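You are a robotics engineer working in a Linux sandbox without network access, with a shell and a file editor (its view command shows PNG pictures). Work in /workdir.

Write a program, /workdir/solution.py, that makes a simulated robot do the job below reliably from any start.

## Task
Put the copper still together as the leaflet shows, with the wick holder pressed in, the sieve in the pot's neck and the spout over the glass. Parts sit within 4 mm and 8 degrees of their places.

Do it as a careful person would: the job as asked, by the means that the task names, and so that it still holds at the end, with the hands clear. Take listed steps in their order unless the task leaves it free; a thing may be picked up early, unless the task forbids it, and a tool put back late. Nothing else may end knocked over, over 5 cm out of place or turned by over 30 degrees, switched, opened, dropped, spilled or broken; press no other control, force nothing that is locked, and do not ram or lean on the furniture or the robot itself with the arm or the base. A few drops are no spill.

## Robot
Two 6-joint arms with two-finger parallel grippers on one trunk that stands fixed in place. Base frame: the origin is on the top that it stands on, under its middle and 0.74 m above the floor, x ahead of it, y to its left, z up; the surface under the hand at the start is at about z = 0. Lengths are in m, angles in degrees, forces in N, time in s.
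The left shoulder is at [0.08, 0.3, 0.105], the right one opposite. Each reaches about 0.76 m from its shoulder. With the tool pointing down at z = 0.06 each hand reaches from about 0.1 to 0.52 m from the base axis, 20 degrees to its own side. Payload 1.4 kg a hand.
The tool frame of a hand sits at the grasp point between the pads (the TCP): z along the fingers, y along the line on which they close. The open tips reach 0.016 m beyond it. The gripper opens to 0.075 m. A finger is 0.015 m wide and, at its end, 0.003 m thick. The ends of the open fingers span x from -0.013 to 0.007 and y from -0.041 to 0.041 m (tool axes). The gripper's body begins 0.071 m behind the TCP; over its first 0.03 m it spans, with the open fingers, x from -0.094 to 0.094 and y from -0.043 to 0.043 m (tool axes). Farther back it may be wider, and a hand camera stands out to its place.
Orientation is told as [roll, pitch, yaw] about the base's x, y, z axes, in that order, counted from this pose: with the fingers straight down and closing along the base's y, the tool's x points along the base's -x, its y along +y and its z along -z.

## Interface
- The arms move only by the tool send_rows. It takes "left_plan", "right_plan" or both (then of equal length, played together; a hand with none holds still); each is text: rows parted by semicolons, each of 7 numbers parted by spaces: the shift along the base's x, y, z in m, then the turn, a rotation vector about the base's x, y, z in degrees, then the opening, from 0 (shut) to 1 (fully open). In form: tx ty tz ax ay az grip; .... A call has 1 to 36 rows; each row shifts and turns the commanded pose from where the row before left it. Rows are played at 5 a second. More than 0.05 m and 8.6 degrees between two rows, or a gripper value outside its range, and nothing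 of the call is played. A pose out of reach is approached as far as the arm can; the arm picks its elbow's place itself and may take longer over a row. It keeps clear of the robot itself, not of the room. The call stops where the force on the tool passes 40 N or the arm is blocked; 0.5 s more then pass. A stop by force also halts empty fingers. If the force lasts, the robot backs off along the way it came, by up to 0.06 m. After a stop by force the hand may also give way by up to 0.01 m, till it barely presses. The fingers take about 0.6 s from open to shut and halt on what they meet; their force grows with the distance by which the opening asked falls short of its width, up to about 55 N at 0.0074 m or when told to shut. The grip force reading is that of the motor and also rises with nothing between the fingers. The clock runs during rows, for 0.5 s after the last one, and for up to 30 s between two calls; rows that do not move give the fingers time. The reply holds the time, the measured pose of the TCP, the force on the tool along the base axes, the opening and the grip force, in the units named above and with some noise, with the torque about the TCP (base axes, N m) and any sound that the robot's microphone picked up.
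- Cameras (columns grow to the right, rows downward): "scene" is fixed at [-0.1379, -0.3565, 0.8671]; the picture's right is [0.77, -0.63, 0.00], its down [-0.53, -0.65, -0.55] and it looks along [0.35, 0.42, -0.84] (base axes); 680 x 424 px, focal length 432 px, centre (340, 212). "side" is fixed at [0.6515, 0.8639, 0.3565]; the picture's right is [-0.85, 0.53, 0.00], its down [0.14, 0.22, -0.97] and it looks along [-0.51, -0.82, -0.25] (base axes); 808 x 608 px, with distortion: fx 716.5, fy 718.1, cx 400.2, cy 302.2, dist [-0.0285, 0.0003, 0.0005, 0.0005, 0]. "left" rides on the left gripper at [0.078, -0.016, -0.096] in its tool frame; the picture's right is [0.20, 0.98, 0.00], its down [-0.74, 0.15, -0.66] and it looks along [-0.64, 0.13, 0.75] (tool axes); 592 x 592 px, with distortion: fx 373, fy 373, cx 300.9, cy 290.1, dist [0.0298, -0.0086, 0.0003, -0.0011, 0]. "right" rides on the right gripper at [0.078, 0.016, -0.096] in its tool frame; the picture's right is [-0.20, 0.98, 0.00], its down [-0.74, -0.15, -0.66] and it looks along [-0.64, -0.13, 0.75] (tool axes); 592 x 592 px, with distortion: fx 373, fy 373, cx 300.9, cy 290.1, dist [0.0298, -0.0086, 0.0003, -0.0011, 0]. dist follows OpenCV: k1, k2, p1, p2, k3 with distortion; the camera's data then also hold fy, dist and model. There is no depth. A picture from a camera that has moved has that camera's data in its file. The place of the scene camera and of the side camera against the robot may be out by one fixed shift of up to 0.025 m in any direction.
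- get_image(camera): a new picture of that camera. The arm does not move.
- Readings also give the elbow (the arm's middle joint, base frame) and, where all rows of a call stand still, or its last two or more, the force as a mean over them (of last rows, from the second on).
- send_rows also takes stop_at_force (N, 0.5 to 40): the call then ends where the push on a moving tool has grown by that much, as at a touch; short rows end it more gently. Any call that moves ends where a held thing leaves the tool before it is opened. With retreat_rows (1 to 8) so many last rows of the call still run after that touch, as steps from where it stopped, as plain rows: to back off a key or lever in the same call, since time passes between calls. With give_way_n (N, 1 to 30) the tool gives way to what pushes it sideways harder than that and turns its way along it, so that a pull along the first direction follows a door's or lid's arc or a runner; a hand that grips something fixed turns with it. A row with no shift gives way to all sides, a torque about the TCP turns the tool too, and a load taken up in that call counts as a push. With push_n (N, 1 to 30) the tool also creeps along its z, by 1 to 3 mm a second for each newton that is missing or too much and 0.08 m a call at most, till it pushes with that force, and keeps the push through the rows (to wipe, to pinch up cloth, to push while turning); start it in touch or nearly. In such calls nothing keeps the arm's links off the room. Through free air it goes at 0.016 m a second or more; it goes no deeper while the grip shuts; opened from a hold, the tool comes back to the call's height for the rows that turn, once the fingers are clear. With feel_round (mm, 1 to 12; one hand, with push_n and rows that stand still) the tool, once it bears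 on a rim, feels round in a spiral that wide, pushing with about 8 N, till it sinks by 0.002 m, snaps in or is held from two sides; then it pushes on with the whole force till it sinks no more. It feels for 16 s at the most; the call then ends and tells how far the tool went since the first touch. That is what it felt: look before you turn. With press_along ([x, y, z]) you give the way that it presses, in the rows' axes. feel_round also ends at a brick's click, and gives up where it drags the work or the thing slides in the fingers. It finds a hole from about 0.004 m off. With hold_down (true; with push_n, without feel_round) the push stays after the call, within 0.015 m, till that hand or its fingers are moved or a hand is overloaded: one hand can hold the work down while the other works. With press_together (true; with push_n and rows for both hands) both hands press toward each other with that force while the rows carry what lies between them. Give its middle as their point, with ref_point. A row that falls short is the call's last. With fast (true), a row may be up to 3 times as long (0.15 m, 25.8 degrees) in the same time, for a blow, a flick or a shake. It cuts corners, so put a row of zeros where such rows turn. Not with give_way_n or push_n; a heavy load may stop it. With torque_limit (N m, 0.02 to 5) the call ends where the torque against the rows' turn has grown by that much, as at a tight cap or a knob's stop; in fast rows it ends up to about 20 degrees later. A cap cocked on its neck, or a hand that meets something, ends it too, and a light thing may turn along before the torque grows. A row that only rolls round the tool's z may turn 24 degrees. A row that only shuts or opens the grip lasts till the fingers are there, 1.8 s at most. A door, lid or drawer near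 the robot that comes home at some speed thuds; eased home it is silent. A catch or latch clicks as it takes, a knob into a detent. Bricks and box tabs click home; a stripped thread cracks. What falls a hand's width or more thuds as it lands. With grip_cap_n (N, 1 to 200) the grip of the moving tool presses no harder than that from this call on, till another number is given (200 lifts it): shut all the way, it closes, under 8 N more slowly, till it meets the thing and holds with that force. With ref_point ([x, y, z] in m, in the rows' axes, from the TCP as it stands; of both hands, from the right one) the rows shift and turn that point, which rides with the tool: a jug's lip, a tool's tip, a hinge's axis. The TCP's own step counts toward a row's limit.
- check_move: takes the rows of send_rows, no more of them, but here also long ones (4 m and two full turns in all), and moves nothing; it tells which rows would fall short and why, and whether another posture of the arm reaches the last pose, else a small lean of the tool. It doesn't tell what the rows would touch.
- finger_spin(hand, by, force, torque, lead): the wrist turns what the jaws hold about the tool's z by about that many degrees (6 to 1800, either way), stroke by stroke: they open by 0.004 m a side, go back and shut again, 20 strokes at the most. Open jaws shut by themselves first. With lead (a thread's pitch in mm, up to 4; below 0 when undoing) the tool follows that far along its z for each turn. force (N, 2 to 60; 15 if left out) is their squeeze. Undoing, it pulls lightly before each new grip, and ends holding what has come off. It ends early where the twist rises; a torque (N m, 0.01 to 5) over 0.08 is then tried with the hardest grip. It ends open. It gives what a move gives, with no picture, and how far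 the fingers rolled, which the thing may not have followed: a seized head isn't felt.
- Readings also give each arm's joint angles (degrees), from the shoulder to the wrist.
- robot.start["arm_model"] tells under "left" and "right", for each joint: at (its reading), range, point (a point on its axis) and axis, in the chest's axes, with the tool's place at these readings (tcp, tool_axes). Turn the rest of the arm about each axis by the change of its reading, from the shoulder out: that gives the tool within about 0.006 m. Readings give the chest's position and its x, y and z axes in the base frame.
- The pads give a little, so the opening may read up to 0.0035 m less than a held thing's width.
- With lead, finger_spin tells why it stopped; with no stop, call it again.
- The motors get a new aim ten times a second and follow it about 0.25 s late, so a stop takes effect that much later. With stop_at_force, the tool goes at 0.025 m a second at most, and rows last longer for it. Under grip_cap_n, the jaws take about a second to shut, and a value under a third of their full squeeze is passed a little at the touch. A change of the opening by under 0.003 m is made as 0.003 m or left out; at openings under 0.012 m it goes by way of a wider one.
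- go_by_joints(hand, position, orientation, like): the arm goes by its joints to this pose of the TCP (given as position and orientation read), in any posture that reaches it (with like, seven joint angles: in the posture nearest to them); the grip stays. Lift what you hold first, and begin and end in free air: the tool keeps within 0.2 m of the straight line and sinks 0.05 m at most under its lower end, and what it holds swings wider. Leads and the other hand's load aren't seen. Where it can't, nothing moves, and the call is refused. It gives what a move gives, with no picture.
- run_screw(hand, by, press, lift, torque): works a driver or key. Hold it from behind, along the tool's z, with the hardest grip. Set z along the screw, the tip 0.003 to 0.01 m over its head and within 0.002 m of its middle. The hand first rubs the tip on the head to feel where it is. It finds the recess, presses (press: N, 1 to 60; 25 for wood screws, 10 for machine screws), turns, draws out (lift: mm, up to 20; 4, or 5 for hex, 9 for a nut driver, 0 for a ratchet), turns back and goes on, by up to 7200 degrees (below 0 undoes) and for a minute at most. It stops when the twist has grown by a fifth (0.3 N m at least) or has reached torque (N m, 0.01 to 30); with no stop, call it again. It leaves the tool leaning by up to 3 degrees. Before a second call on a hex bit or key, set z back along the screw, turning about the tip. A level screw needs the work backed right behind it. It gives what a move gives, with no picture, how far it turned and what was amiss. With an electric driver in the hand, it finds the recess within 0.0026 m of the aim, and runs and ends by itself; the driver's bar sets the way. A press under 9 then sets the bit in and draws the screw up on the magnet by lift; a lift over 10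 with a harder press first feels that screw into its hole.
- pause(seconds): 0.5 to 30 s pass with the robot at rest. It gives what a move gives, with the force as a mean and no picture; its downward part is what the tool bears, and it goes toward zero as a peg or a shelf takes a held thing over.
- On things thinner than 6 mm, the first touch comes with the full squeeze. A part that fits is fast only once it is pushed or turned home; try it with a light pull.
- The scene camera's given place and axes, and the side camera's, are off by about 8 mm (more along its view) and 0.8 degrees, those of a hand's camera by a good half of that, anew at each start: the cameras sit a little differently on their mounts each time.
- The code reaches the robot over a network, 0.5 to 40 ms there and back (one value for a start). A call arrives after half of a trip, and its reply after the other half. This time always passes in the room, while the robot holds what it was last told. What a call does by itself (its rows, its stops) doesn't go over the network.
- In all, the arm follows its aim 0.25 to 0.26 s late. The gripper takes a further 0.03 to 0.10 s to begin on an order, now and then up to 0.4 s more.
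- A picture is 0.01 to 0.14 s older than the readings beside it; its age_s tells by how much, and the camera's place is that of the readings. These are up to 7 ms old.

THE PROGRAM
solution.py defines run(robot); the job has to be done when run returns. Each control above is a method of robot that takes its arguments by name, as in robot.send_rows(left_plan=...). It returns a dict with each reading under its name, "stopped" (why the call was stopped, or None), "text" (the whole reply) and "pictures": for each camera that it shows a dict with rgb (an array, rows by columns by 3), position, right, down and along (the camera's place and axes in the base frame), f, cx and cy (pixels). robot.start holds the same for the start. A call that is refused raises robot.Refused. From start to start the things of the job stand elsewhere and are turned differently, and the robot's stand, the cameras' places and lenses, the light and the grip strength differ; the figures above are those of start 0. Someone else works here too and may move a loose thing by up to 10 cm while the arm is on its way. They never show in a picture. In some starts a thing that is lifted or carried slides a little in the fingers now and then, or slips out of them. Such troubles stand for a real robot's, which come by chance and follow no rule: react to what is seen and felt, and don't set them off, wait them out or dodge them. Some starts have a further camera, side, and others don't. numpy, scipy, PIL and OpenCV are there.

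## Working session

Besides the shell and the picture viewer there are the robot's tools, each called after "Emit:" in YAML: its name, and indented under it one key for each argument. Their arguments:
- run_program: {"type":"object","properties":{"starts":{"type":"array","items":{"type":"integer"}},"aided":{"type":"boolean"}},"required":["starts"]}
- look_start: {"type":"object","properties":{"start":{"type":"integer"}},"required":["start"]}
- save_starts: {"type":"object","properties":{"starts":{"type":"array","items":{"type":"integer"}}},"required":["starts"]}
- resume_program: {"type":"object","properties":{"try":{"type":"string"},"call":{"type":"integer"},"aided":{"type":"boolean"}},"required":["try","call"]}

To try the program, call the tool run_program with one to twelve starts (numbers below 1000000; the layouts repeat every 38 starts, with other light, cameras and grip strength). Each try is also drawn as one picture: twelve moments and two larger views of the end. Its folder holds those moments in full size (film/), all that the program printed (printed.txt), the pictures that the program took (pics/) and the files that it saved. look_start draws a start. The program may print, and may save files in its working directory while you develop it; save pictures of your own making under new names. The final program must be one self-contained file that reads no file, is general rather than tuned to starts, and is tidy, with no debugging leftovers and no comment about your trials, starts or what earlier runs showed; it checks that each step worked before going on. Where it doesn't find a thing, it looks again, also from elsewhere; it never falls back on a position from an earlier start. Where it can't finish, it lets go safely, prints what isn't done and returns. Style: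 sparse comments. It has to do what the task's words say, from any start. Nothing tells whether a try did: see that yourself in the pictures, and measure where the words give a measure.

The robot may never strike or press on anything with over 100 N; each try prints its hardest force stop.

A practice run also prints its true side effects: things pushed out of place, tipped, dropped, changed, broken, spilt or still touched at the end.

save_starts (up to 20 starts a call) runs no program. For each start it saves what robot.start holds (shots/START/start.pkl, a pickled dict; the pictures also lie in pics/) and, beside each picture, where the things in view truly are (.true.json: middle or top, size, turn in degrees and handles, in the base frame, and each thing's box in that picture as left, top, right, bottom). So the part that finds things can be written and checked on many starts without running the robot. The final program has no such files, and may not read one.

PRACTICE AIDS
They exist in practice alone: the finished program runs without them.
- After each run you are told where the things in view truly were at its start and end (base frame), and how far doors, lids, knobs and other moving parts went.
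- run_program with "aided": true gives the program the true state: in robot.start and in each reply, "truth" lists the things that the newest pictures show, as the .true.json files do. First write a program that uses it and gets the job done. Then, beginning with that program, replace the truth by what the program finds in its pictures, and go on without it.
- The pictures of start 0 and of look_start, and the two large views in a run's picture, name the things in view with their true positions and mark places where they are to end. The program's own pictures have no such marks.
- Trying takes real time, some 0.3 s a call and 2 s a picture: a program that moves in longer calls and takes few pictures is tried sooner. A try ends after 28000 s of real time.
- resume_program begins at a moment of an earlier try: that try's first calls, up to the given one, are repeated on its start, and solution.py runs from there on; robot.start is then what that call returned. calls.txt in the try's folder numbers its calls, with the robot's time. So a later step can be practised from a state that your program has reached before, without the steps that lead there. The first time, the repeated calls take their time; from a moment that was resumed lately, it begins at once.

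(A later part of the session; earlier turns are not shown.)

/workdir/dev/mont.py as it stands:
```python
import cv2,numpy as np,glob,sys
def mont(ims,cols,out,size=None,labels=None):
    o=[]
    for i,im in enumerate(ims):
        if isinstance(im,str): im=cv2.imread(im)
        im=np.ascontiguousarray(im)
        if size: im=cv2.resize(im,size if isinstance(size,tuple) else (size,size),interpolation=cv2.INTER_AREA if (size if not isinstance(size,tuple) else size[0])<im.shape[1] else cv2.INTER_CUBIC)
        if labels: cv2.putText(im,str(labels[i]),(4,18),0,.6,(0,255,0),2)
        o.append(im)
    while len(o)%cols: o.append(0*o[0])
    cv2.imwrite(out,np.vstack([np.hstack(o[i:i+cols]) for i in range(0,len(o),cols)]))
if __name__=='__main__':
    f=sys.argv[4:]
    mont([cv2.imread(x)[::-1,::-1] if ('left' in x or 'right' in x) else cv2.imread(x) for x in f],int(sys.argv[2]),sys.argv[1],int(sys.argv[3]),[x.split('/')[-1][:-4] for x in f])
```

```bash
cd /workdir; P=runs/060_start1038/pics; python3 dev/mont.py tmp/b1038.jpg 4 420 $P/162_left.png $P/165_left.png $P/167_left.png $P/170_left.png $P/175_left.png $P/180_left.png $P/182_left.png $P/184_left.png $P/187_left.png $P/189_left.png $P/226_left.png $P/232_left.png; sed -n 128,152p runs/060_start1038/calls.txt | tr '\n' ';'
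```

```text
128 187.4 s send_rows;129 188.3 s send_rows;130 189.3 s send_rows;131 190.2 s send_rows;132 192.0 s send_rows;133 192.0 s get_image;134 194.1 s send_rows;135 195.5 s send_rows;136 197.2 s send_rows;137 197.2 s get_image;138 200.5 s send_rows;139 200.5 s get_image;140 202.2 s send_rows;141 202.2 s get_image;142 203.7 s send_rows;143 205.4 s send_rows;144 205.5 s get_image;145 206.9 s send_rows;146 207.8 s send_rows;147 209.2 s send_rows;148 210.9 s send_rows;149 211.0 s get_image;150 214.2 s send_rows;151 215.9 s send_rows;152 219.3 s send_rows;
```

View /workdir/tmp/b1038.jpg

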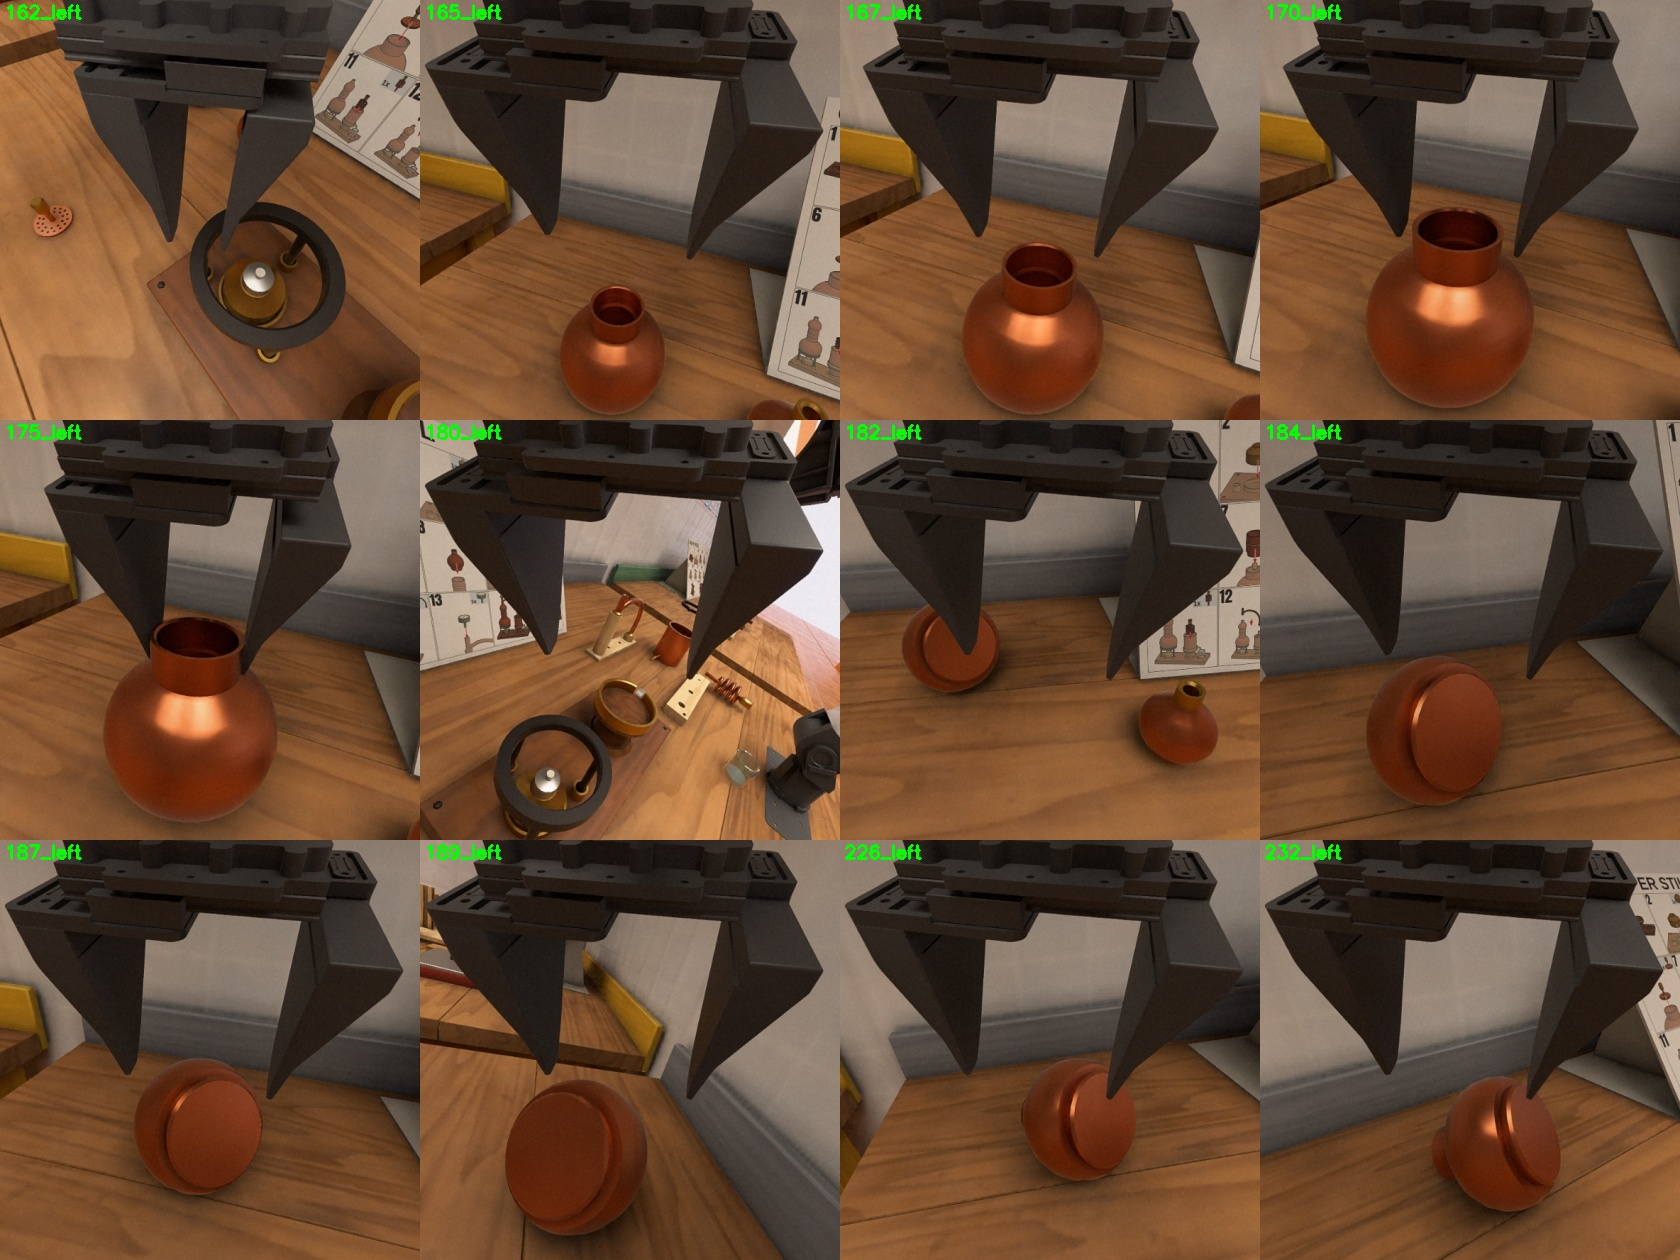

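```bash
cd /workdir; cat src/c_models.py; cat dev/drops.py; cat dev/tfall.py; cat dev/lost.py; cat dev/slips.py; nproc
```

```text
from b_geom import *


# ---------------------------------------------------------------- the kit (mm)

def ring(inner, outer, low, high, bevel, label, **more):
    return Lathe([(inner, low, label), (outer, low), (outer, high), (inner + bevel, high), (inner, high - bevel),
                  (inner, low)], **more)


def post(radius, low, high, label, at):
    return Lathe([(0, low, label), (radius, low), (radius, high), (0, high)], at=at)


def helix():
    turn = np.linspace(270, 1440, 80) * DEG
    return np.r_[bezier([(0, 0, 33.5), (-16.8, -3.4, 36.5), (-15.7, -23.9, 38.3), (0, -21.9, 40)], 14)[:-1],
                 np.c_[21.9 * np.cos(turn), 21.9 * np.sin(turn), 29.14 + 2.305 * turn],
                 bezier([(21.9, 0, 87.1), (23.7, 13.9, 88.5), (3.3, 17.3, 91), (0, 0, 91.8)], 14)[1:]]


def finger():
    tip = [(x, y, z) for x, z, thick in ((-5, 15.5, 2.3), (6.1, 15.5, 2.3), (6.4, 12.9, 2.8)) for y in (0, thick)]
    mid = [(-27.9, 0, -16.6), (7.9, 0, -16.6), (-27.9, 6.6, -16.6), (8.5, 6.6, -16.6)]
    top = [(x, y, -58) for x in (-55.8, 10.7) for y in (0, 21.9)]
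    root = [(x, y, -71) for x in (-100, 10.7) for y in (0, 21.9)]
    return Shape(Hull(tip + mid, 'hand'), Hull(mid + top, 'hand'), Hull(top + root, 'hand'))


LEGS = [(43 * np.cos(a * DEG), 43 * np.sin(a * DEG), 0) for a in (90, 210, 330)]
SHAPES = {
    'board': Shape(
        box((-64.4, 230), (-64.6, 64.6), (0, 20), 'board'),
        ring(24.6, 28, 20, 27, 1.1, 'board ring'),
        ring(20.7, 24.1, 20, 25, 1.1, 'board ring', at=(196, 0, 0)),
        *(ring(4.3, 7.9, 20, 32, 1.1, 'board socket', at=at) for at in LEGS),
        ring(36.5, 41.1, 70, 84, 1.5, 'board rim', at=(130, 0, 0), notch=8),
        Lathe([(0, 20, 'board stand'), (35.9, 20), (25.4, 25.5), (25.4, 57), (32, 64.9), (41, 64.9), (41, 70), (0, 70)],
              at=(130, 0, 0)),
        box((280.2, 480.6), (-77.5, -33.1), (0, 20), 'board strip'),
        box((275.6, 445.8), (122, 158.2), (0, 7.8), 'board rack'),
        post(13, 7.8, 104, 'board rack', (295.7, 140.1, 0)), post(13, 7.8, 22, 'board rack', (425.7, 140.1, 0))),
    'leaflet': Shape(
        Hull([(x, y, z) for x in (-210.4, 210.4) for y, z in ((-96.7, 4.5), (50.4, 259.7), (53, 258.3), (-94, 0))],
             'leaflet')),
    'burner': Shape(Lathe(
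        [(0, 0, 'burner'), (23, 0), (23.9, 1), (23.9, 18.8, 'burner top'), (12.1, 30), (8.1, 30), (7.3, 29.2),
         (7.3, 18.4), (0, 18.4)])),
    'wick': Shape(Lathe(
        [(0, 0, 'wick plug'), (5.5, 0), (6.6, 1.1), (6.7, 9.2, 'wick'), (11, 9.2), (11, 20.8),
         (3, 20.8, 'wick tip'), (3.1, 28.1), (0, 28.1)])),
    'trivet': Shape(
        ring(37.7, 47.9, 58.1, 67.9, 1.5, 'trivet'),
        *(Lathe([(0, 0, 'trivet leg'), (2.6, 0), (3.6, 1), (3.6, 58.1), (0, 58.1)], at=at) for at in LEGS)),
    'pot': Shape(Lathe(
        [(0, 0, 'pot'), (34.6, 0), (35.6, 1), (35.6, 7.7), (43.2, 7.7), (47, 16), (49.2, 24), (50, 32), (48.9, 40),
         (46.3, 48), (41.6, 56), (33.8, 63), (24, 70, 'pot neck'), (24, 89.9), (21.9, 89.9), (20.7, 88.6, 'pot inside'),
         (20.7, 71), (17, 71), (17, 70), (40, 40), (33, 5), (0, 5)])),
    'sieve': Shape(Lathe(
        [(0, 0, 'sieve'), (19.8, 0), (19.8, 2.5), (2.6, 2.5, 'sieve knob'), (2.6, 20), (6.1, 22.5), (6.3, 34.2),
         (5, 36.5), (0, 36.5)])),
    'column': Shape(Lathe(
        [(17, 0, 'column foot'), (19.3, 0), (20.1, 0.8), (20.1, 11.6, 'column'), (23.9, 11.6), (23.9, 29.5),
         (24.1, 29.5), (24.1, 36.8), (23.9, 36.8), (23.9, 56.8), (22, 56.8), (20.7, 55.4, 'column inside'), (20.7, 15.6),
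         (17, 15.6), (17, 0)])),
    'dome': Shape(Lathe(
        [(0, 0, 'dome foot'), (19, 0), (19.9, 0.9), (19.9, 11.8), (23.8, 11.8, 'dome'), (27.2, 18), (29, 24), (29.4, 30),
         (28.3, 36.5), (24.3, 44), (17.4, 50), (11.6, 56), (9.5, 60.2, 'dome neck'), (9.5, 74), (7.4, 74), (5.5, 72.1),
         (5.5, 60), (0, 60)])),
    'glass': Shape(Lathe(
        [(0, 0, 'glass'), (19.3, 0), (20.1, 40), (17, 40, 'glass inside'), (17, 6), (0, 6)])),
    'pail': Shape(
        Lathe([(0, 0, 'pail'), (34.5, 0), (35.5, 1), (35.5, 85.3), (37.5, 86.9), (37.5, 89.7), (33.6, 89.7, 'pail inside'),
               (33.6, 2.5), (12, 2.5), (12, 33), (9.8, 33), (5.7, 22), (5.7, 2.5), (0, 2.5)]),
        Tube([(34, 0, 11.5), (54.4, 0, 9.3), (59.9, 0, 4)], 6.2, 'pail spout')),
    'coil': Shape(
        Lathe([(0, 0, 'coil stem'), (4, 0), (5, 1), (5, 33.3), (0, 33.3)]),
        Tube(helix(), 6.85, 'coil'),
        Lathe([(0, 90.8, 'coil cup'), (4.7, 90.8), (9, 99.3), (9, 116.3), (10.7, 122), (8.9, 122), (5.5, 117.7),
               (5.5, 105), (0, 105)])),
    'pipe': Shape(
        Lathe([(0, 81.2, 'pipe end'), (4, 81.2), (5, 82.2), (5, 93.2), (10.3, 93.2), (10.3, 95.5), (6.1, 98.7, 'pipe well'),
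               (6.1, 132.7), (3.7, 132.7), (2.8, 131.8), (2.8, 112), (0, 112)]),
        Lathe([(0, 0, 'pipe end'), (4, 0), (5, 1), (5, 11.8), (10.3, 11.8), (10.3, 14.1), (6.1, 17.3), (0, 17.3)],
              at=(130, 0, 0)),
        Tube(bezier([(0, 0, 98.8), (38.4, 0, 133.7), (139.4, 0, 127.8), (130, 0, 20.3)], 40), 9.6, 'pipe')),
    'thermometer': Shape(Lathe(
        [(0, 0, 'thermometer stem'), (2, 0), (2.4, 0.5), (2.4, 16.1, 'thermometer'), (14.9, 19), (14.9, 30.4),
         (14.1, 30.4, 'thermometer dial'), (0, 30.4)])),
}
FIXTURES, PARTS = list(SHAPES)[:2], list(SHAPES)[2:]
FINGER, PALM = finger(), Shape(box((-100, 12), (-43, 43), (-95, -68), 'hand'))
LABELS = ['', 'hand', *dict.fromkeys(label for shape in SHAPES.values() for s in shape.solids for label in s.labels)]
OWNER = np.array([list(SHAPES).index(label.split()[0]) if k > 1 else -1 for k, label in enumerate(LABELS)])
"""Development only: lets parts fall and takes pictures of them."""
from wrap import *
import wrap
FALLEN={}
_obstacles=World.obstacles
World.obstacles=lambda s,without:_obstacles(s,without)+[(b,shift(c*[1,1,0])) for b,c in FALLEN.values()]
def random_view(job,c,span):
    w=job.world; rng=job.rng; arms=list(w.arms.values()); rng.shuffle(arms)
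    for arm in sorted(arms,key=lambda a:norm(c-foot(a.hand))+rng.uniform(0,.25)):
        n=3000; bearing=np.arctan2(*(c-foot(arm.hand))[1::-1]); turn,pitch,roll=(rng.normal(0,1,(3,n)).T*[.8,.45,1.]+[0,.3,0]).T
        cam=spin(2,bearing+turn)@spin(1,-pitch)@pose(DOWN)@spin(2,roll)@arm.lens()
        sight=unit(np.c_[rng.uniform(-.35,.35,n),rng.uniform(-.45,.05,n),np.ones(n)]); sight=(cam[:,:3,:3]@sight[...,None])[...,0]
        cam[:,:3,3]=c-sight*(span*rng.uniform(.9,1.25,(n,1))); q=arm.solve(cam@inv(arm.lens())); q=q[(room(q)>.1)&(sight[:,2]<-.3)][:300]
        if not len(q): continue
        for g in q[(w.clearances(arm,q,FULL)>[.022,.03]).all(1)][:3]:
            try: job.go(arm,g,rng.choice([FULL,FULL,rng.uniform(.03,FULL)])); job.look(arm); return True
            except Trouble as t: log('!!',t)
def whereabouts(job,robot):
    for cam in('scene',):
        for t in robot.get_image(camera=cam).get('truth') or []:
            n=NAMES.get(t['name'])
            if n in FALLEN:
                r=SHAPES[n].radius*.85; c=np.array(t['centre']); FALLEN[n]=(block((-r,r),(-r,r),(0,min(2*abs(c[2]),c[2]+r)+.005)),c)
                if n==job.focus: log('FELL',n,np.array(t['centre'])*1e3,'tilt',t['tilt'])
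def let_fall(job,robot,name):
    w=job.world; rng=job.rng; far=[np.array([9.,9,0])]
    job.find([name],[name])
    move=still.plan(w,name,EASY,avoid=far)[0] or still.plan(w,name,TIGHT,avoid=far)[0]
    if not move: return log('!! no plan')
    arm=move.arm
    try:
        job.pick(name,move)
        spots=np.unique(np.array([apply(T,SHAPES[name].centre)*[1,1,0] for T in lay_bys(w,name,8,())]).round(3),axis=0); n=6000
        tool=spin(2,rng.uniform(-2,2,n))@spin(1,rng.uniform(-1.9,.9,n))@spin(0,rng.normal(0,.8,n))@pose(DOWN)@spin(2,rng.uniform(-2,2,n))
        T=tool@w.poses[name]; T[:,:3,3]+=spots[rng.integers(len(spots),size=n)]-apply(T,SHAPES[name].centre[None])[:,0]
        h=rng.choice([.02,.04,.1]); T[:,2,3]+=h+rng.uniform(0,.04,n)-lowest(name,T); q=arm.solve(T@inv(w.poses[name])); ok=room(q)>.08
        want=rng.choice([80,100,130,170])*DEG; q=q[ok][np.argsort(abs(tilt(T[ok])-want))][:600]
        for g in q[w.clearance(arm,q,FULL,load=(name,w.poses[name]),alone=True)>.012][:4]:
            try: job.make_way(arm,g[None]); job.go(arm,g); break
            except Trouble as t:
                log('!!',t)
                if not arm.load: raise
        job.watch(arm); log('  tilt %.0f at'%(tilt(w.where(name))/DEG),w.centre(name)*1e3,'low %.0f'%(lowest(name,w.where(name))*1e3))
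    except Trouble as t:
        log('!!',t)
        if name in w.poses and not arm.load: return
    c=w.centre(name) if name in w.poses else w.last_seen[name]
    if arm.load: job.unload(arm); job.forget(name)
    job.done.append(name); job.unfound.add(name); FALLEN[name]=(block((-.03,.03),(-.03,.03),(0,.04)),c)
    job.grip(arm,FULL)
    for T in(arm.tool()@shift(-BACK*UP),None):
        try: job.reach(arm,shift(.05*UP)@arm.tool() if T is None else T,.3)
        except Trouble as t: log('!!',t)
    job.make_way(w.other(arm),w.other(arm).q[None]); robot.pause(seconds=3); whereabouts(job,robot); c=FALLEN[name][1]
    if c[2]>-.01:
        for span in(.3,.24,.2,.17,.15,.135,.125): random_view(job,c,max(span,1.6*SHAPES[name].radius))
def run(robot):
    spy=Spy(robot); job=Logged(spy); job.rng=rng=np.random.default_rng(int(os.getcwd().split('start')[-1]))
    try:
        for arm in job.world.arms.values(): job.glide(arm,[DEG*np.array([0,15,70,70,0,0]),REST])
        for arm in job.world.arms.values(): job.calibrate(arm)
        job.find(FIXTURES,PARTS)
        for name in rng.permutation(PARTS):
            name=job.focus=str(name); log('ADVANCE',name)
            try: let_fall(job,robot,name)
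            except (Trouble,Lost) as t: log('!!',t)
            if any(a.load for a in job.world.arms.values()): break
    except Exception: log(traceback.format_exc()); print(traceback.format_exc()[-400:])
    finish(job)
"""tfall.py SEED COUNT [names]: can the planner bring fallen parts home?"""
from tplan import *
FELL={'burner':(137,180,90),'wick':(90,),'trivet':(68,180),'pot':(118,),'sieve':(113,),'column':(90,180),'dome':(108,),'glass':(90,180),'pail':(89,),'coil':(90,),'pipe':(94,),'thermometer':(180,57)}
def fallen(w,n,angle,rng):
    a,b=w.centre(n),seat(w,n)[:3,3]
    while True:
        c=a+(b-a)*rng.uniform(0,1)+rng.normal(0,.08,3)
        R=spin(2,rng.uniform(0,7))@spin(1,angle*DEG)@spin(2,{'trivet':-30,'pail':rng.uniform(50,310),'pipe':rng.choice([-87.3,87.3])}.get(n,0)*DEG)
        T=shift([*(c-apply(R,SHAPES[n].centre))[:2],-lowest(n,R)])@R; B=SHAPES[n].balls
        if w.on_table(c,-.03) and w.gaps(apply(T,B[:,:3]),B[:,3],[n],table=False).min()>0: return T
def trial(k,n,angle,rng):
    w=world_of(k)
    for p in earlier(n): w.poses[p]=seat(w,p)
    w.poses[n]=fallen(w,n,angle,rng); t=time.process_time(); tag=''; start=dict(w.poses)
    B=SHAPES[n].balls; near=w.gaps(apply(w.poses[n],B[:,:3]),B[:,3],[n],table=False).min()
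    try:
        for it in range(12):
            m=next_move(w,n,False,rng); giver=w.holder(m.name)
            if not m.arm.load:
                T=m.leave@w.poses[m.name] if giver else w.poses[m.name]
                if giver: giver.load=None; giver.q=REST; tag+='~'
                else: w.rested[m.name]=T
                tag+=('' if m.name==n else '['+m.name[:4]+']')+m.arm.hand[0]+'%.0f'%(m.width*1e3)
                w.poses[m.name]=inv(m.take)@T; m.arm.load=m.name; m.arm.q=m.arm.solve(m.take); m.arm.gap=m.width-MM
            else:
                w.poses[m.name]=m.leave@w.poses[m.name]; m.arm.load=None; m.arm.q=REST; m.arm.gap=FULL
                if not m.lay_by: break
                tag+='>%.0f>'%(tilt(w.poses[m.name])/DEG)
        else: tag+='LOOP'
    except Trouble as e: tag+='FAIL(%.0f,%.0f|%.0f)'%(*(start[n][:2,3]*1e3),near*1e3)
    return tag+'(%.0f)'%(time.process_time()-t)
if __name__=='__main__':
    for n in sys.argv[3:] or PARTS:
        for angle in FELL[n]:
            rng=np.random.default_rng(int(sys.argv[1])); print(n,angle,*[trial(rng.integers(38),n,angle,rng) for _ in range(int(sys.argv[2]))],flush=True)
import glob,pickle,mont
F=sorted(glob.glob('/workdir/tmp/lost_*.pkl'))[:15]
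mont.mont([im[::-1,::-1].copy() for f in F for im in pickle.load(open(f,'rb'))],6,'/workdir/tmp/a.jpg',(296,224),[f[-11:-4] for f in F for _ in(0,1)])
"""Development only: the job, with some parts let fall on their way."""
from wrap import *
import wrap
class Slippy(Logged):
    def insert(s,name,move):
        if name not in s.todrop: return super().insert(name,move)
        s.todrop.remove(name); arm,w,rng=move.arm,s.world,s.rng; load=(name,w.poses[name])
        goal=arm.solve(shift((headroom(name)+.015)*UP)@move.leave); s.make_way(arm,goal[None])
        P=np.array([arm.q]+(route(w,arm,goal,arm.gap,rng) or [])); D=np.r_[0,np.cumsum(travel(P[1:],P[:-1]))]; u=rng.uniform(.2,.7)*D[-1]
        s.glide(arm,[*P[1:][D[1:]<u],np.array([np.interp(u,D,x) for x in P.T])],.6)
        if name in('burner','trivet','sieve','column','dome','glass','pail'):
            n=4000; tool=spin(2,rng.uniform(-2,2,n))@spin(1,rng.uniform(-1.9,.9,n))@spin(0,rng.normal(0,.8,n))@pose(DOWN)@spin(2,rng.uniform(-2,2,n))
            T=tool@load[1]; T[:,:3,3]+=w.centre(name)*[1,1,0]+rng.normal(0,.05,(n,3))*[1,1,0]-apply(T,SHAPES[name].centre[None])[:,0]
            T[:,2,3]+=rng.uniform(.02,.07,n)-lowest(name,T); q=arm.solve(T@inv(load[1])); ok=(room(q)>.08)&(abs(tool[:,2,1])<.4)&w.on_table(T[:,:3,3],-.08)
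            q=q[ok][np.argsort(abs(tilt(T[ok])-rng.choice([85,100,150])*DEG))][:300]
            for g in q[w.clearance(arm,q,FULL,load=load)>.012][:3] if len(q) else []:
                try: s.go(arm,g); break
                except Trouble as t:
                    log('!!',t)
                    if not arm.load: raise
        log('HARNESS',name,'tilt %.0f at'%(tilt(w.where(name))/DEG),w.centre(name)*1e3)
        Driver.play(s,arm,[s.aimed(arm)]*4,FULL); s.drop(arm)
        raise Trouble('harness let the %s fall'%name)
def run(robot,snap=None,todrop=None):
    spy=Spy(robot); k=int(os.getcwd().split('start')[-1]) if 'start' in os.getcwd() else 0
    if snap: job=pickle.load(open(snap,'rb')); job.robot=spy; job.reply=robot.start
    else: job=Slippy(spy); job.todrop=list(todrop(k))
    try: job.work()
    except Exception: log(traceback.format_exc()); print(traceback.format_exc()[-400:])
    finish(job)
2
```

```bash
cd /workdir; cat src/d_world.py; cat src/e_motion.py
```

```text
from c_models import *


# ---------------------------------------------------------------- the robot's body

def balls_of(*rows):
    return np.array([ball for row in rows for ball in row], float) * MM


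LINK_BALLS = [
    balls_of([(0, 0, 70, 42), (0, 0, 115, 39), (0, 0, 160, 36), (0, 0, 205, 36), (0, 0, 264, 48)]),
    balls_of([(-35, 0, 15, 42), (-60, 0, 55, 36), (-60, 0, 245, 42)], [(-60, 0, z, 32) for z in (95, 130, 165, 200)]),
    balls_of([(0, 0, 40, 38), (-48, 0, 74, 44), (0, 0, 74, 38)]),
    balls_of([(-44, 0, -115, 33), (-44, 0, -148, 33)],
             [(x, y, -83, 19) for x in (-84, -58, -32, -6) for y in (-30, 0, 30)])]
CAMERA_BALLS = balls_of([(0, -8, -130, 12), (25, -11, -125, 10), (50, -14, -119, 10), (86, -18, -107, 14)],
                        [(*apply(mount('left'), MM * np.array([x, y, z - 13.5])) / MM, 7)
                         for x in (-7.5, 7.5) for y in (-7.5, 7.5) for z in (-7.5, 7.5)])
FINGER_BALLS = balls_of(*([(x, r, z, r) for x in xs] for z, r, xs in (
    (14, 2.3, (-3, 4)), (7, 2.5, (-9, -2, 5)), (0, 3, (-13, -4, 5)), (-8, 3.7, (-18, -7, 4)), (-17, 5, (-23, -10, 3)),
    (-29, 7.5, (-30, -14, 2)), (-44, 10.5, (-37, -18, 0)), (-63, 12, (-84, -67, -50, -33, -16, 0)))))
FOOT_BALLS = balls_of([(0, 0, -75, 45), (0, 0, -35, 45), (0, 0, 0, 62)])
MAST_BALLS = balls_of([(0, 0, 25, 60), (0, 0, 70, 50), (-60, 0, 780, 130)],
                      [(-170 * t, 0, 100 + 500 * t, 28) for t in np.linspace(0, 1, 14)])
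PADS = 5 * MM * UP
PLATE = Shape(box((-36, 36), (-100, 100), (0, 8)))
ARM_UNITS = np.repeat([DEG, DEG, MM, DEG, MM, DEG, MM, DEG], 3)
ARM_BIAS = ARM_UNITS * [0, 0.5, 0, 0.4, 0, 0, 0, 1, -2, 0, 0, 0, 1, 0, -3.5, 0, -0.9, 0, 0, 0, 0, 0, 0, 0]
ARM_DOUBT = ARM_UNITS * np.r_[0.5, 0.6, 0.6, 2.3, 1.7, 2.3, 3, 3, 5, 0.4, 0.5, 0.5, 10, 3, 3, 0.3, 0.4, 0.2, [0.6] * 3, [0.12] * 3]


class Arm:
    """An arm: its motor angles, and the errors of its joints, camera, foot and present posture."""

    def __init__(self, hand):
        self.hand, self.error = hand, ARM_BIAS
        self.q, self.gap, self.load = np.zeros(6), FULL, None

    def base(self, error):
        return shift(foot(self.hand)) @ small(error[..., 12:18])

    def frames(self, q=None, error=None):
        error = self.error if error is None else error
        *rest, tool = (self.base(error) @ T for T in links((self.q if q is None else q) + error[..., :6]))
        return *rest, tool @ small(error[..., 18:])

    def tool(self, q=None, error=None):
        return self.frames(q, error)[-1]

    def lens(self, error=None):
        return mount(self.hand) @ small((self.error if error is None else error)[..., 6:12])

    def solve(self, T):
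        return joints(inv(self.base(self.error)) @ T @ inv(small(self.error[18:]))) - self.error[:6]

    def hand_balls(self, gap):
        finger = FINGER_BALLS + [0, gap / 2, 0, 0]
        return np.r_[LINK_BALLS[3], CAMERA_BALLS * [1, SIDE[self.hand], 1, 1], finger, finger * [1, -1, 1, 1]]

    def balls(self, q, gap, extra=np.zeros((0, 4))):
        sets = [*LINK_BALLS[:3], np.r_[self.hand_balls(gap), extra]]
        points = np.concatenate([apply(T, b[:, :3]) for T, b in zip(self.frames(q), sets)], -2)
        return points, np.concatenate(sets)[:, 3]

    def height(self, q):
        points, radii = self.balls(q, self.gap)
        return (points[..., 2] - radii)[..., len(LINK_BALLS[0]):].min(-1)


# ---------------------------------------------------------------- the scene

def block(xs, ys, zs):
    return Shape(box(*(np.array(span) / MM for span in (xs, ys, zs))))


LEAFLET_ROOM = Shape(Hull([(x, y, z) for x in (-214, 214) for y, z in ((-102, 0), (48, 268), (100, 268), (100, 0))], ''))
ROUND_TABLE = [block((-1.5, -0.66), (-1, 1), (0, 0.35)), block((0.85, 1.5), (-1, 1), (0, 0.35)),
               block((-1.5, 1.5), (0.39, 1), (0, 1))]
BEYOND_SHOULDERS = [block((-1, 1), (0.53, 1.5), (0, 0.3)), block((-1, 1), (-1.5, -0.53), (0, 0.3))]
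AHEAD = Shape(Hull([(x, y, z) for y in (-900, 900) for x, z in ((390, 0), (540, 270), (900, 270), (900, 0))], ''),
              box((590, 900), (-900, 900), (0, 1000)))


def separation(a, ra, b, rb):
    """The least gap between two sets of balls, for each row of the first."""
    square = dot(a, a)[..., None] + dot(b, b)[..., None, :] - 2 * a @ b.swapaxes(-1, -2)
    return (np.sqrt(np.maximum(square, 0)) - ra[:, None] - rb).min((-1, -2))


class World:
    """Where everything is thought to be. A held thing's pose is kept in the frame of the tool."""

    def __init__(self):
        self.arms = {hand: Arm(hand) for hand in SIDE}
        self.poses, self.proof, self.last_seen, self.clues, self.rested, self.spout_seen = {}, {}, {}, {}, {}, False
        self.shunned = {hand: [] for hand in SIDE}
        self.misses = {name: [] for name in SHAPES}  # the lines of sight along which a thing was not seen in its place
        sizes = {**dict.fromkeys(SIDE, 24), **dict.fromkeys(SHAPES, 6)}
        ends = np.cumsum(list(sizes.values()))
        self.slots = {key: np.arange(end - size, end) for (key, size), end in zip(sizes.items(), ends)}
        self.cov = np.diag(np.r_[ARM_DOUBT, ARM_DOUBT, np.ones(6 * len(SHAPES))] ** 2)

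    def holder(self, name):
        return next((arm for arm in self.arms.values() if arm.load == name), None)

    def other(self, arm):
        return next(a for a in self.arms.values() if a is not arm)

    def where(self, name):
        if name not in self.poses:
            raise Moved(f'the {name} has gone')
        arm = self.holder(name)
        return arm.tool() @ self.poses[name] if arm else self.poses[name]

    def centre(self, name):
        return apply(self.where(name), SHAPES[name].centre)

    def put(self, name, T, doubt, proof=0):
        slot = self.slots[name]
        self.poses[name], self.proof[name], self.misses[name] = T, proof, []
        self.cov[slot], self.cov[:, slot] = 0, 0
        self.cov[slot, slot] = np.square(doubt)

    def forget(self, name):
        self.last_seen[name] = self.where(name)
        del self.poses[name], self.proof[name]
        for arm in self.arms.values():
            arm.load = None if arm.load == name else arm.load

    def mistrust(self, name):
        self.loosen(name, np.repeat([6 * MM, 7 * DEG], 3))
        self.proof[name], self.last_seen[name] = 0, self.where(name)

    def assume(self, name, T, doubt):
        """Takes it as a measurement that the thing stands at T."""
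        slot = self.slots[name]
        gain = self.cov[:, slot] @ np.linalg.inv(self.cov[self.block(name)] + np.diag(np.square(doubt)))
        self.restore(self.state(), gain @ offset(self.poses[name], T))
        self.cov = self.cov - gain @ self.cov[slot]

    def cruise(self):
        """The height above which no loose or unknown thing can be in the way."""
        return 0.11 if {*FIXTURES, 'pipe'} <= set(self.poses) else 0.165

    def on_table(self, points, margin=0.0):
        if 'board' not in self.poses:
            return (abs(points[..., :2] - [0.33, 0]) < [0.3 + margin, 0.55 + margin]).all(-1)
        return (abs(apply(inv(self.poses['board']), points)[..., :2] - [0.055, 0]) < [0.56 + margin, 0.3 + margin]).all(-1)

    def loosen(self, key, doubt):
        slot = self.slots[key][-len(doubt):]
        self.cov[slot, slot] += np.square(doubt)

    def block(self, name):
        return np.ix_(self.slots[name], self.slots[name])

    def shake(self, name, modes):
        """Adds doubt as to the thing's pose: it may have made any of these steps."""
        self.cov[self.block(name)] += modes.T @ modes

    def state(self):
        return {hand: arm.error for hand, arm in self.arms.items()}, dict(self.poses)

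    def restore(self, state, step=None):
        """Goes back to an earlier state, changed by a step."""
        step = np.zeros(len(self.cov)) if step is None else step
        for hand, error in state[0].items():
            self.arms[hand].error = error + step[self.slots[hand]]
        self.poses = {name: nudge(T, step[self.slots[name]]) if step[self.slots[name]].any() else T
                      for name, T in state[1].items()}

    def move(self, arm, q, gap):
        """Takes new readings. What was known of the error of the old posture fades."""
        kept, slot = np.exp(-travel(q, arm.q) / 0.15), self.slots[arm.hand][18:]
        arm.q, arm.gap, arm.error = q, gap, arm.error * np.repeat([1, kept], [18, 6])
        self.cov[slot] *= kept
        self.cov[:, slot] *= kept
        self.loosen(arm.hand, ARM_DOUBT[18:] * np.sqrt(1 - kept ** 2))

    def obstacles(self, without):
        found = [(LEAFLET_ROOM if name == 'leaflet' else SHAPES[name], self.where(name))
                 for name in self.poses if name not in without]
        found += [(PLATE, shift(foot(hand) * [1, 1, 0])) for hand in SIDE]
        if 'board' in self.poses:
            found += [(shape, self.poses['board']) for shape in ROUND_TABLE]
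        else:
            found += [(shape, np.eye(4)) for shape in BEYOND_SHOULDERS]
        return found if 'leaflet' in self.poses else found + [(AHEAD, np.eye(4))]

    def gaps(self, points, radii, without=(), table=True):
        """The distance of each ball from the table and the things on it."""
        flat, r = points.reshape(-1, 3), np.broadcast_to(radii, points.shape[:-1]).ravel()
        gap = np.minimum(flat[:, 2] - r + (0 if table else 1), FAR)
        for shape, T in self.obstacles(without):
            centre, half = apply(T, shape.centre), abs(T[:3, :3]) @ (shape.high - shape.low) / 2
            near = np.flatnonzero(abs(flat[:, 2] - centre[2]) < half[2] + r + gap)
            for k in (1, 0):
                near = near[abs(flat[near, k] - centre[k]) < half[k] + r[near] + gap[near]]
            if len(near):
                gap[near] = np.minimum(gap[near], shape.distance(apply(inv(T), flat[near])) - r[near])
        return gap.reshape(points.shape[:-1])

    def clearance(self, *how, **more):
        return self.clearances(*how, **more).min(1)

    def clearances(self, arm, q, gap, without=(), load=None, alone=False, tips=1.0):
        """How clear the arm keeps of the room, and of the robot, in each posture. A load is a name and its pose in the tool."""
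        extra = np.zeros((0, 4))
        if load:
            extra = SHAPES[load[0]].balls
            extra, without = np.c_[apply(load[1], extra[:, :3]), extra[:, 3]], (*without, load[0])
        points, radii = arm.balls(q, gap, extra)
        upper, hand = len(LINK_BALLS[0]), sum(map(len, LINK_BALLS[:3]))
        gaps = self.gaps(points, radii, without) * np.where(radii < 6 * MM, tips, 1)
        other = self.other(arm)
        fixed = [MAST_BALLS, FOOT_BALLS + [*foot(other.hand), 0]]
        if not alone:
            fixed.append(np.column_stack(other.balls(other.q, other.gap))[:hand + len(LINK_BALLS[3]) + 4] + [0, 0, 0, 0.02])
            fixed.append([[*other.tool()[:3, 3], 0.06]])
        fixed, own = np.concatenate(fixed), FOOT_BALLS + [*foot(arm.hand), 0.013]
        some = np.flatnonzero((radii > 0.01) | (np.arange(len(radii)) % 5 == 0))
        far = some[some >= hand]
        body = np.minimum(separation(points[:, some], radii[some], fixed[:, :3], fixed[:, 3]),
                          separation(points[:, far], radii[far], own[:, :3], own[:, 3]))
        body = np.minimum(body, separation(points[:, far], radii[far], points[:, :upper], radii[:upper]))
        return np.c_[gaps[:, upper:].min(1), np.minimum(1.5 * (body - 0.01), 2.5 * gaps[:, :upper].min(1))]

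    def cast(self, eye, rays, without=()):
        """Distance and class of what each ray meets first."""
        best, kind = np.full(len(rays), np.inf), np.zeros(len(rays), int)
        bodies = [(SHAPES[name], self.where(name)) for name in self.poses if name not in without]
        for arm in self.arms.values():
            bodies += [(PALM, arm.tool()), *((FINGER, T) for T in fingers(arm.tool(), arm.gap))]
        for shape, T in bodies:
            c = apply(T, shape.centre) - eye
            mid = rays @ c
            near = np.flatnonzero((c @ c - mid * mid < shape.radius ** 2) & (mid > -shape.radius))
            if len(near):
                t, face = shape.cast(T, eye, rays[near])
                nearer = t < best[near]
                best[near[nearer]], kind[near[nearer]] = t[nearer], face[nearer]
        return best, kind

    def behind_robot(self, arm, eye, rays, reach):
        """Which rays meet the mast, a foot or the other arm within their reach."""
        other = self.other(arm)
        balls = np.r_[np.column_stack(other.balls(other.q, other.gap))[:sum(map(len, LINK_BALLS)) + 4], MAST_BALLS,
                      np.column_stack(arm.balls(arm.q, arm.gap))[:len(LINK_BALLS[0])],
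                      np.concatenate([FOOT_BALLS + [*foot(hand), 0] for hand in SIDE])]
        c = balls[:, :3] - eye
        mid = rays @ c.T
        return ((mid > 0) & (mid < reach[:, None]) & (dot(c, c) - mid * mid < (balls[:, 3] + 4 * MM) ** 2)).any(1)


def about_pads(T, shifts, turns):
    """Steps for a held thing at T: these shifts, and these turns about the middle of the pads."""
    return np.r_[np.c_[shifts, 0 * shifts], np.c_[np.cross(turns, T[:3, 3] - PADS), turns]]


def wobble(T, tool, size):
    """How a held thing may move between the pads: chiefly by sliding down and by swinging."""
    slides = np.r_[0.25 * MM * np.eye(3), 1.5 * MM * tool[2:3, :3] * [1, 0, 1]]
    return size * about_pads(T, slides, DEG * np.diag([1.2, 2, 1.2]))


def fingers(tool, gap):
    return [tool @ shift([0, s * gap / 2, 0]) @ np.diag([1.0, s, 1, 1]) for s in (1, -1)]


# ---------------------------------------------------------------- paths

LEVER = np.array([0.45, 0.45, 0.35, 0.25, 0.2, 0.12])


def travel(a, b):
    return norm((a - b) * LEVER)


def grow(arm, ends, passable, rounds, rng):
    """Grows a tree of postures from either end till they meet. Returns the postures between the ends, or None."""
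    nodes, parents, sides = ends, np.array([-1, -1]), np.array([0, 1])
    for k in range(2 * rounds):
        mine, others, count = np.flatnonzero(sides == k % 2), np.flatnonzero(sides != k % 2), 48
        near, far = nodes[rng.choice(mine, count)], nodes[rng.choice(others, count)]
        wander = near + rng.uniform(0, 1, (count, 1)) ** 2 * (far - near) + rng.normal(0, 0.35, near.shape)
        moved = rng.normal(0, 1, (count, 6)) * [0.04, 0.04, 0.04, 0, 0, 0.4] + [0, 0, 0.04, 0, 0, 0]
        aims = np.where(rng.random((count, 1)) < 0.5, wander, arm.solve(nudge(arm.tool(near), moved)))
        origin = mine[travel(aims[:, None], nodes[mine]).argmin(1)]
        share = np.minimum(rng.uniform(0.02, 0.14, count) / (travel(aims, nodes[origin]) + 1e-9), 1)
        aims = nodes[origin] + share[:, None] * (aims - nodes[origin])
        ok = passable(nodes[origin], aims)
        new = len(nodes) + np.arange(ok.sum())
        nodes, parents, sides = np.r_[nodes, aims[ok]], np.r_[parents, origin[ok]], np.r_[sides, 0 * new + k % 2]
        if not len(new):
            continue
        length = travel(nodes[new, None], nodes[others]) * rng.uniform(1, 1.3, (len(new), len(others)))
        order = np.argsort(length.min(1))[:8]
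        pairs = np.c_[new[order], others[length.argmin(1)[order]]]
        for pair in pairs[passable(*nodes[pairs.T])][:1]:
            chains = [[i] for i in pair]
            for chain in chains:
                while parents[chain[-1]] > 1:
                    chain.append(parents[chain[-1]])
            return nodes[chains[0] + chains[1]]
    return None


def route(world, arm, goal, gap, rng):
    """Postures that lead to the goal with as wide a berth as can be had, or None. A load stays low and over the table."""
    load = (arm.load, world.poses[arm.load]) if arm.load else None
    ends = np.array([arm.q, goal])
    at_ends, room_at_ends, low_at_ends = world.clearances(arm, ends, gap, load=load), room(ends), arm.height(ends)
    carried = arm.tool(ends) @ load[1] if load else None
    if at_ends[1, 0] < min(at_ends[0, 0], -3 * MM):
        return None

    def free(q):
        away = slope * travel(q[:, None], ends)
        ok = room(q) > min(room_at_ends.min() - 0.01, 0.03)
        ok &= arm.height(q) > np.minimum((low_at_ends - 5 * MM + 2 * away).min(1), cruise)
        if load:
            T = arm.tool(q) @ load[1]
            ok &= (tilt(T) < tilt(carried).max() + 0.6 * licence) & (T[:, 2, 3] < carried[:, 2, 3].max() + 0.1 * licence)
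            ok &= world.on_table(T[:, :3, 3], 0.03 * (licence - 1)) | (away.min(1) < 0.05 * slope * licence)
        if ok.any():
            least = np.minimum((at_ends - 2 * MM + away[ok, :, None]).min(1), berth)
            ok[ok] = (world.clearances(arm, q[ok], gap, load=load) > least).all(1)
        return ok

    def passable(a, b):
        run, u = spread(travel(a, b) / 0.01)
        u += 0.5 / np.bincount(run)[run]
        ok = np.ones(len(a), bool)
        for first in (0, 2, 1, 3):
            some = np.flatnonzero(ok[run] & (np.arange(len(run)) % 4 == first))
            if len(some):
                ok[run[some[~free(a[run[some]] + (b - a)[run[some]] * u[some, None])]]] = False
        return ok

    for berth, slope, licence, rounds in ((0.035, 0.15, 1, 6), (0.025, 0.12, 1, 10), (0.018, 0.08, 2, 15), (0.012, 0.05, 3, 25),
                                          (0.008, 0.03, 9, 50)):
        cruise = 0 if len(world.poses) == len(SHAPES) and (load or berth < 0.02) else world.cruise()
        if passable(ends[:1], ends[1:])[0]:
            return [goal]
        between = grow(arm, ends, passable, rounds, rng)
        if between is not None:
            nodes = np.r_[ends, between]
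            i, j = np.triu_indices(len(nodes), 1)
            cost = np.zeros((len(nodes),) * 2)
            cost[i, j] = (travel(nodes[i], nodes[j]) + 0.05) * passable(nodes[i], nodes[j])
            before, path = dijkstra(cost, directed=False, indices=1, return_predecessors=True)[1], [0]
            while path[-1] > -1 and path[-1] != 1:
                path.append(before[path[-1]])
            if path[-1] == 1:
                return list(nodes[path[1:]])
    return None


# ---------------------------------------------------------------- places to look from

def choose_view(world, arm, points, weights, spans, unlike, rng):
    """The posture that shows most of the weighted points at about their distances, not along the given lines, and its worth."""
    count, other = 6000, world.other(arm)
    picks = rng.choice(len(points), count, p=weights / weights.sum())
    bearing = np.arctan2(*(points[picks] - foot(arm.hand))[:, 1::-1].T)
    turn, pitch, roll = (rng.normal(0, 1, (3, count)).T * [0.7, 0.45, 0.9] + [0, 0.4, 0]).T
    camera = spin(2, bearing + turn) @ spin(1, -pitch) @ pose(DOWN) @ spin(2, roll) @ arm.lens()
    sight = unit(np.c_[rng.uniform(-0.25, 0.25, count), rng.uniform(-0.45, -0.25, count), np.ones(count)])
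    sight = (camera[:, :3, :3] @ sight[..., None])[..., 0]
    camera[:, :3, 3] = points[picks] - sight * (spans[picks] * rng.uniform(0.7, 1.4, count))[:, None]
    q = arm.solve(camera @ inv(arm.lens()))
    q = q[(room(q) > 0.06) & (sight[:, 2] < -0.2)][:1200]
    q = q[arm.height(q) > world.cruise() + 5 * MM][:400]
    if not len(q):
        return 0, None
    cameras = arm.tool(q) @ arm.lens()
    shown = quality(cameras, points, spans)
    for lines in [*unlike, unit(points - (other.tool() @ other.lens())[:3, 3])] if other.load else unlike:
        shown *= 1.1 - dot(unit(points - cameras[:, None, :3, 3]), lines) ** 2
    price = 1 + 0.7 * travel(q, arm.q)
    order = np.argsort(-(shown @ weights) / price)[:200]
    order = order[(world.clearances(arm, q[order], arm.gap) > [0.03, 0.045 if other.load else 0.03]).all(1)][:12]
    best, now = (0, None), arm.q
    for k in order:
        some = np.flatnonzero(shown[k])
        arm.q = q[k]
        open_view = unhidden(world, arm, cameras[k, :3, 3], points[some])
        arm.q = now
        best = max(best, ((shown[k] * weights)[some] @ open_view / price[k], q[k]), key=lambda pair: pair[0])
    return best


def quality(cameras, points, spans):
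    """How well each camera shows each point, from 0 to 1, if nothing stands between."""
    v = apply(inv(cameras), points)
    reach, drop = norm(v), cameras[..., 2, 3:] - points[:, 2]
    x, y = np.moveaxis(v[..., :2] / np.maximum(v[..., 2:], MM), -1, 0)
    inside = np.clip(np.minimum(0.76 - abs(x), np.minimum(y + 0.74, -0.02 - y)) / 0.15, 0, 1)
    return inside * np.clip(2 - reach / spans, 0, 1) * np.clip(0.25 + drop / reach, 0, 1)


def unhidden(world, arm, eye, points, without=()):
    rays, reach = unit(points - eye), norm(points - eye)
    return (world.cast(eye, rays, without)[0] > reach - 6 * MM) & ~world.behind_robot(arm, eye, rays, reach)
from d_world import *


# ---------------------------------------------------------------- moving

REST = DEG * np.array([0, 10, 70, 60, 0, 0])
BAND, STILL = DEG * np.array([0.25, 0.55, 0.5, 0.5, 0.45, 0.4]), 0.08 * DEG


class Friction:
    """How far each joint's aim has to lead it: a sag, and a dead band in the sense of its travel."""

    def __init__(self):
        self.terms = np.c_[0 * BAND, BAND]
        self.cov = np.tile(np.diag([0.3 * DEG, 0.12 * DEG]) ** 2, (6, 1, 1))

    def lead(self, sense):
        return self.terms[:, 0] + self.terms[:, 1] * sense

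    def reload(self, sag=None):
        """A load was taken up, or put down again."""
        self.cov[1:5, 0, 0] += (0.5 * DEG) ** 2
        if sag is not None:
            self.terms[:, 0] = sag

    def learn(self, lead, step, distance):
        self.cov += np.diag([0.5 * DEG, 0.06 * DEG]) ** 2 * (distance + 0.006)
        h = np.c_[np.ones(6), np.sign(step)]
        spread = (self.cov @ h[..., None])[..., 0]
        gain = spread / (dot(spread, h) + (0.25 * DEG) ** 2)[:, None] * (abs(step) > STILL)[:, None]
        self.terms += gain * (lead - self.lead(np.sign(step)))[:, None]
        self.cov -= gain[:, :, None] * spread[:, None]


def ramp(start, end, pace):
    """Postures from start to end, one for each row, that speed up and slow down."""
    fine = links(np.linspace(start, end, 11))[-1]
    step = offset(fine[:-1], fine[1:])
    effort = 10 * max(norm(step[:, :3]).max() / 0.042, norm(step[:, 3:]).max() / (7.5 * DEG)) / pace
    rising = np.arange(int(np.ceil(effort + 1.34))) + 0.5
    speed = np.minimum(np.minimum(rising, rising[::-1]), 1.5)
    return start + np.cumsum(speed)[:, None] / speed.sum() * (end - start)


class Driver:
    """Sends rows to the robot and keeps the world's arms up to date."""

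    def __init__(self, robot, world):
        self.robot, self.world, self.rng = robot, world, np.random.default_rng(0)
        self.aim = {hand: read_pose(robot.start, hand) for hand in SIDE}
        self.opening = dict.fromkeys(SIDE, 1.0)
        self.friction = {hand: Friction() for hand in SIDE}
        self.read(robot.start)

    def read(self, reply):
        self.reply = reply
        for hand, arm in self.world.arms.items():
            self.world.move(arm, joints(shift(-foot(hand)) @ read_pose(reply, hand)), reply[hand + '_finger_gap'])

    def force(self, arm):
        return np.array(self.reply[arm.hand + '_contact_force'])

    def aimed(self, arm):
        return joints(shift(-foot(arm.hand)) @ self.aim[arm.hand])

    def play(self, arm, postures, gap=None, **options):
        """Plays one row for each posture. Returns why the arm stopped, or None."""
        hand = arm.hand
        if gap is not None:
            self.opening[hand] = float(np.clip(gap / FULL, 0, 1))
        aims = np.r_[[self.aim[hand]], shift(foot(hand)) @ links(np.array(postures))[-1]]
        steps = offset(aims[:-1], aims[1:]) / [1, 1, 1, DEG, DEG, DEG]
        pieces = 1 + np.maximum(norm(steps[:, :3]) / 0.049, norm(steps[:, 3:]) / 8.5).astype(int)
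        steps = np.repeat(steps / pieces[:, None], pieces, 0)
        for first in range(0, len(steps), 36):
            rows = [' '.join(f'{v:.6f}' for v in (*step, self.opening[hand])) for step in steps[first:first + 36]]
            try:
                reply = self.robot.send_rows(**{hand + '_plan': ';'.join(rows)}, **options)
            except self.robot.Refused as refusal:
                self.aim[hand] = aims[0] if first == 0 else read_pose(self.reply, hand)
                return f'refused: {refusal}'
            self.read(reply)
            stopped = reply['stopped'] or ('out of reach' if 'out of reach' in reply['text'] else None)
            if stopped:
                self.aim[hand] = read_pose(reply, hand)
                return stopped
        self.aim[hand] = aims[-1]
        return None

    def glide(self, arm, postures, pace=1.0, free=True, **options):
        """Takes the joints through the postures, allowing for their friction, and learns about it if nothing is touched."""
        friction, origin = self.friction[arm.hand], arm.q
        rows, start, lead = [], origin, self.aimed(arm) - origin
        for end in postures:
            step = end - start
            lead = np.where(abs(step) > STILL, friction.lead(np.sign(step)), lead)
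            rows += list(np.clip(ramp(start, end, pace) + lead, *LIMITS))
            start = end
        stopped = self.play(arm, rows, **options)
        if stopped:
            raise Trouble(f'the {arm.hand} arm was stopped: {stopped}')
        if free:
            friction.learn(rows[-1] - arm.q, step, travel(arm.q, origin))

    def go(self, arm, goal, gap=None):
        path = route(self.world, arm, goal, max(arm.gap, gap or 0), self.rng)
        if path is None and gap and gap < arm.gap - 3 * MM:
            self.grip(arm, gap)
            path = route(self.world, arm, goal, gap, self.rng)
        if path is None:
            raise Trouble(f'no free way for the {arm.hand} arm')
        self.glide(arm, path, 0.6 if arm.load else 0.9, gap=gap)

    def reach(self, arm, T, pace=0.3, **options):
        """Moves the tool in a straight line."""
        step = offset(arm.tool(), T)
        postures = arm.solve(nudge(arm.tool(), np.linspace(0, 1, int(norm(step[:3]) / 0.05) + 2)[1:, None] * step))
        if room(postures).min() < -DEG:
            raise Trouble(f"the place is out of the {arm.hand} arm's reach")
        self.glide(arm, postures, pace, **options)

    def settle(self, arm, T, points, tolerance):
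        """Brings these points of the tool close to where T has them."""
        for k in range(7):
            self.reach(arm, T, 0.12)
            if norm((apply(arm.tool(), points) - apply(T, points)) * [1, 1, 0.6]).max() < tolerance * (1 + k / 8):
                return

    def sink(self, arm, T, left, pace=0.05):
        """Lets the tool down to T, and aims lower while only friction keeps it short. left() is the way still to go."""
        idle = self.force(arm)[2]
        for extra in np.arange(4) * 3 * MM:
            before = left()
            self.reach(arm, shift(-extra * UP) @ T, pace, free=False)
            if left() < 1.5 * MM or self.force(arm)[2] > idle + 6 or (extra and before - left() < 0.8 * MM):
                return

    def grip(self, arm, gap, **options):
        for _ in range(3):
            if not (stopped := self.play(arm, [self.aimed(arm)] * 3, gap, **options)):
                return
        raise Trouble(f'the {arm.hand} hand was stopped: {stopped}')
```

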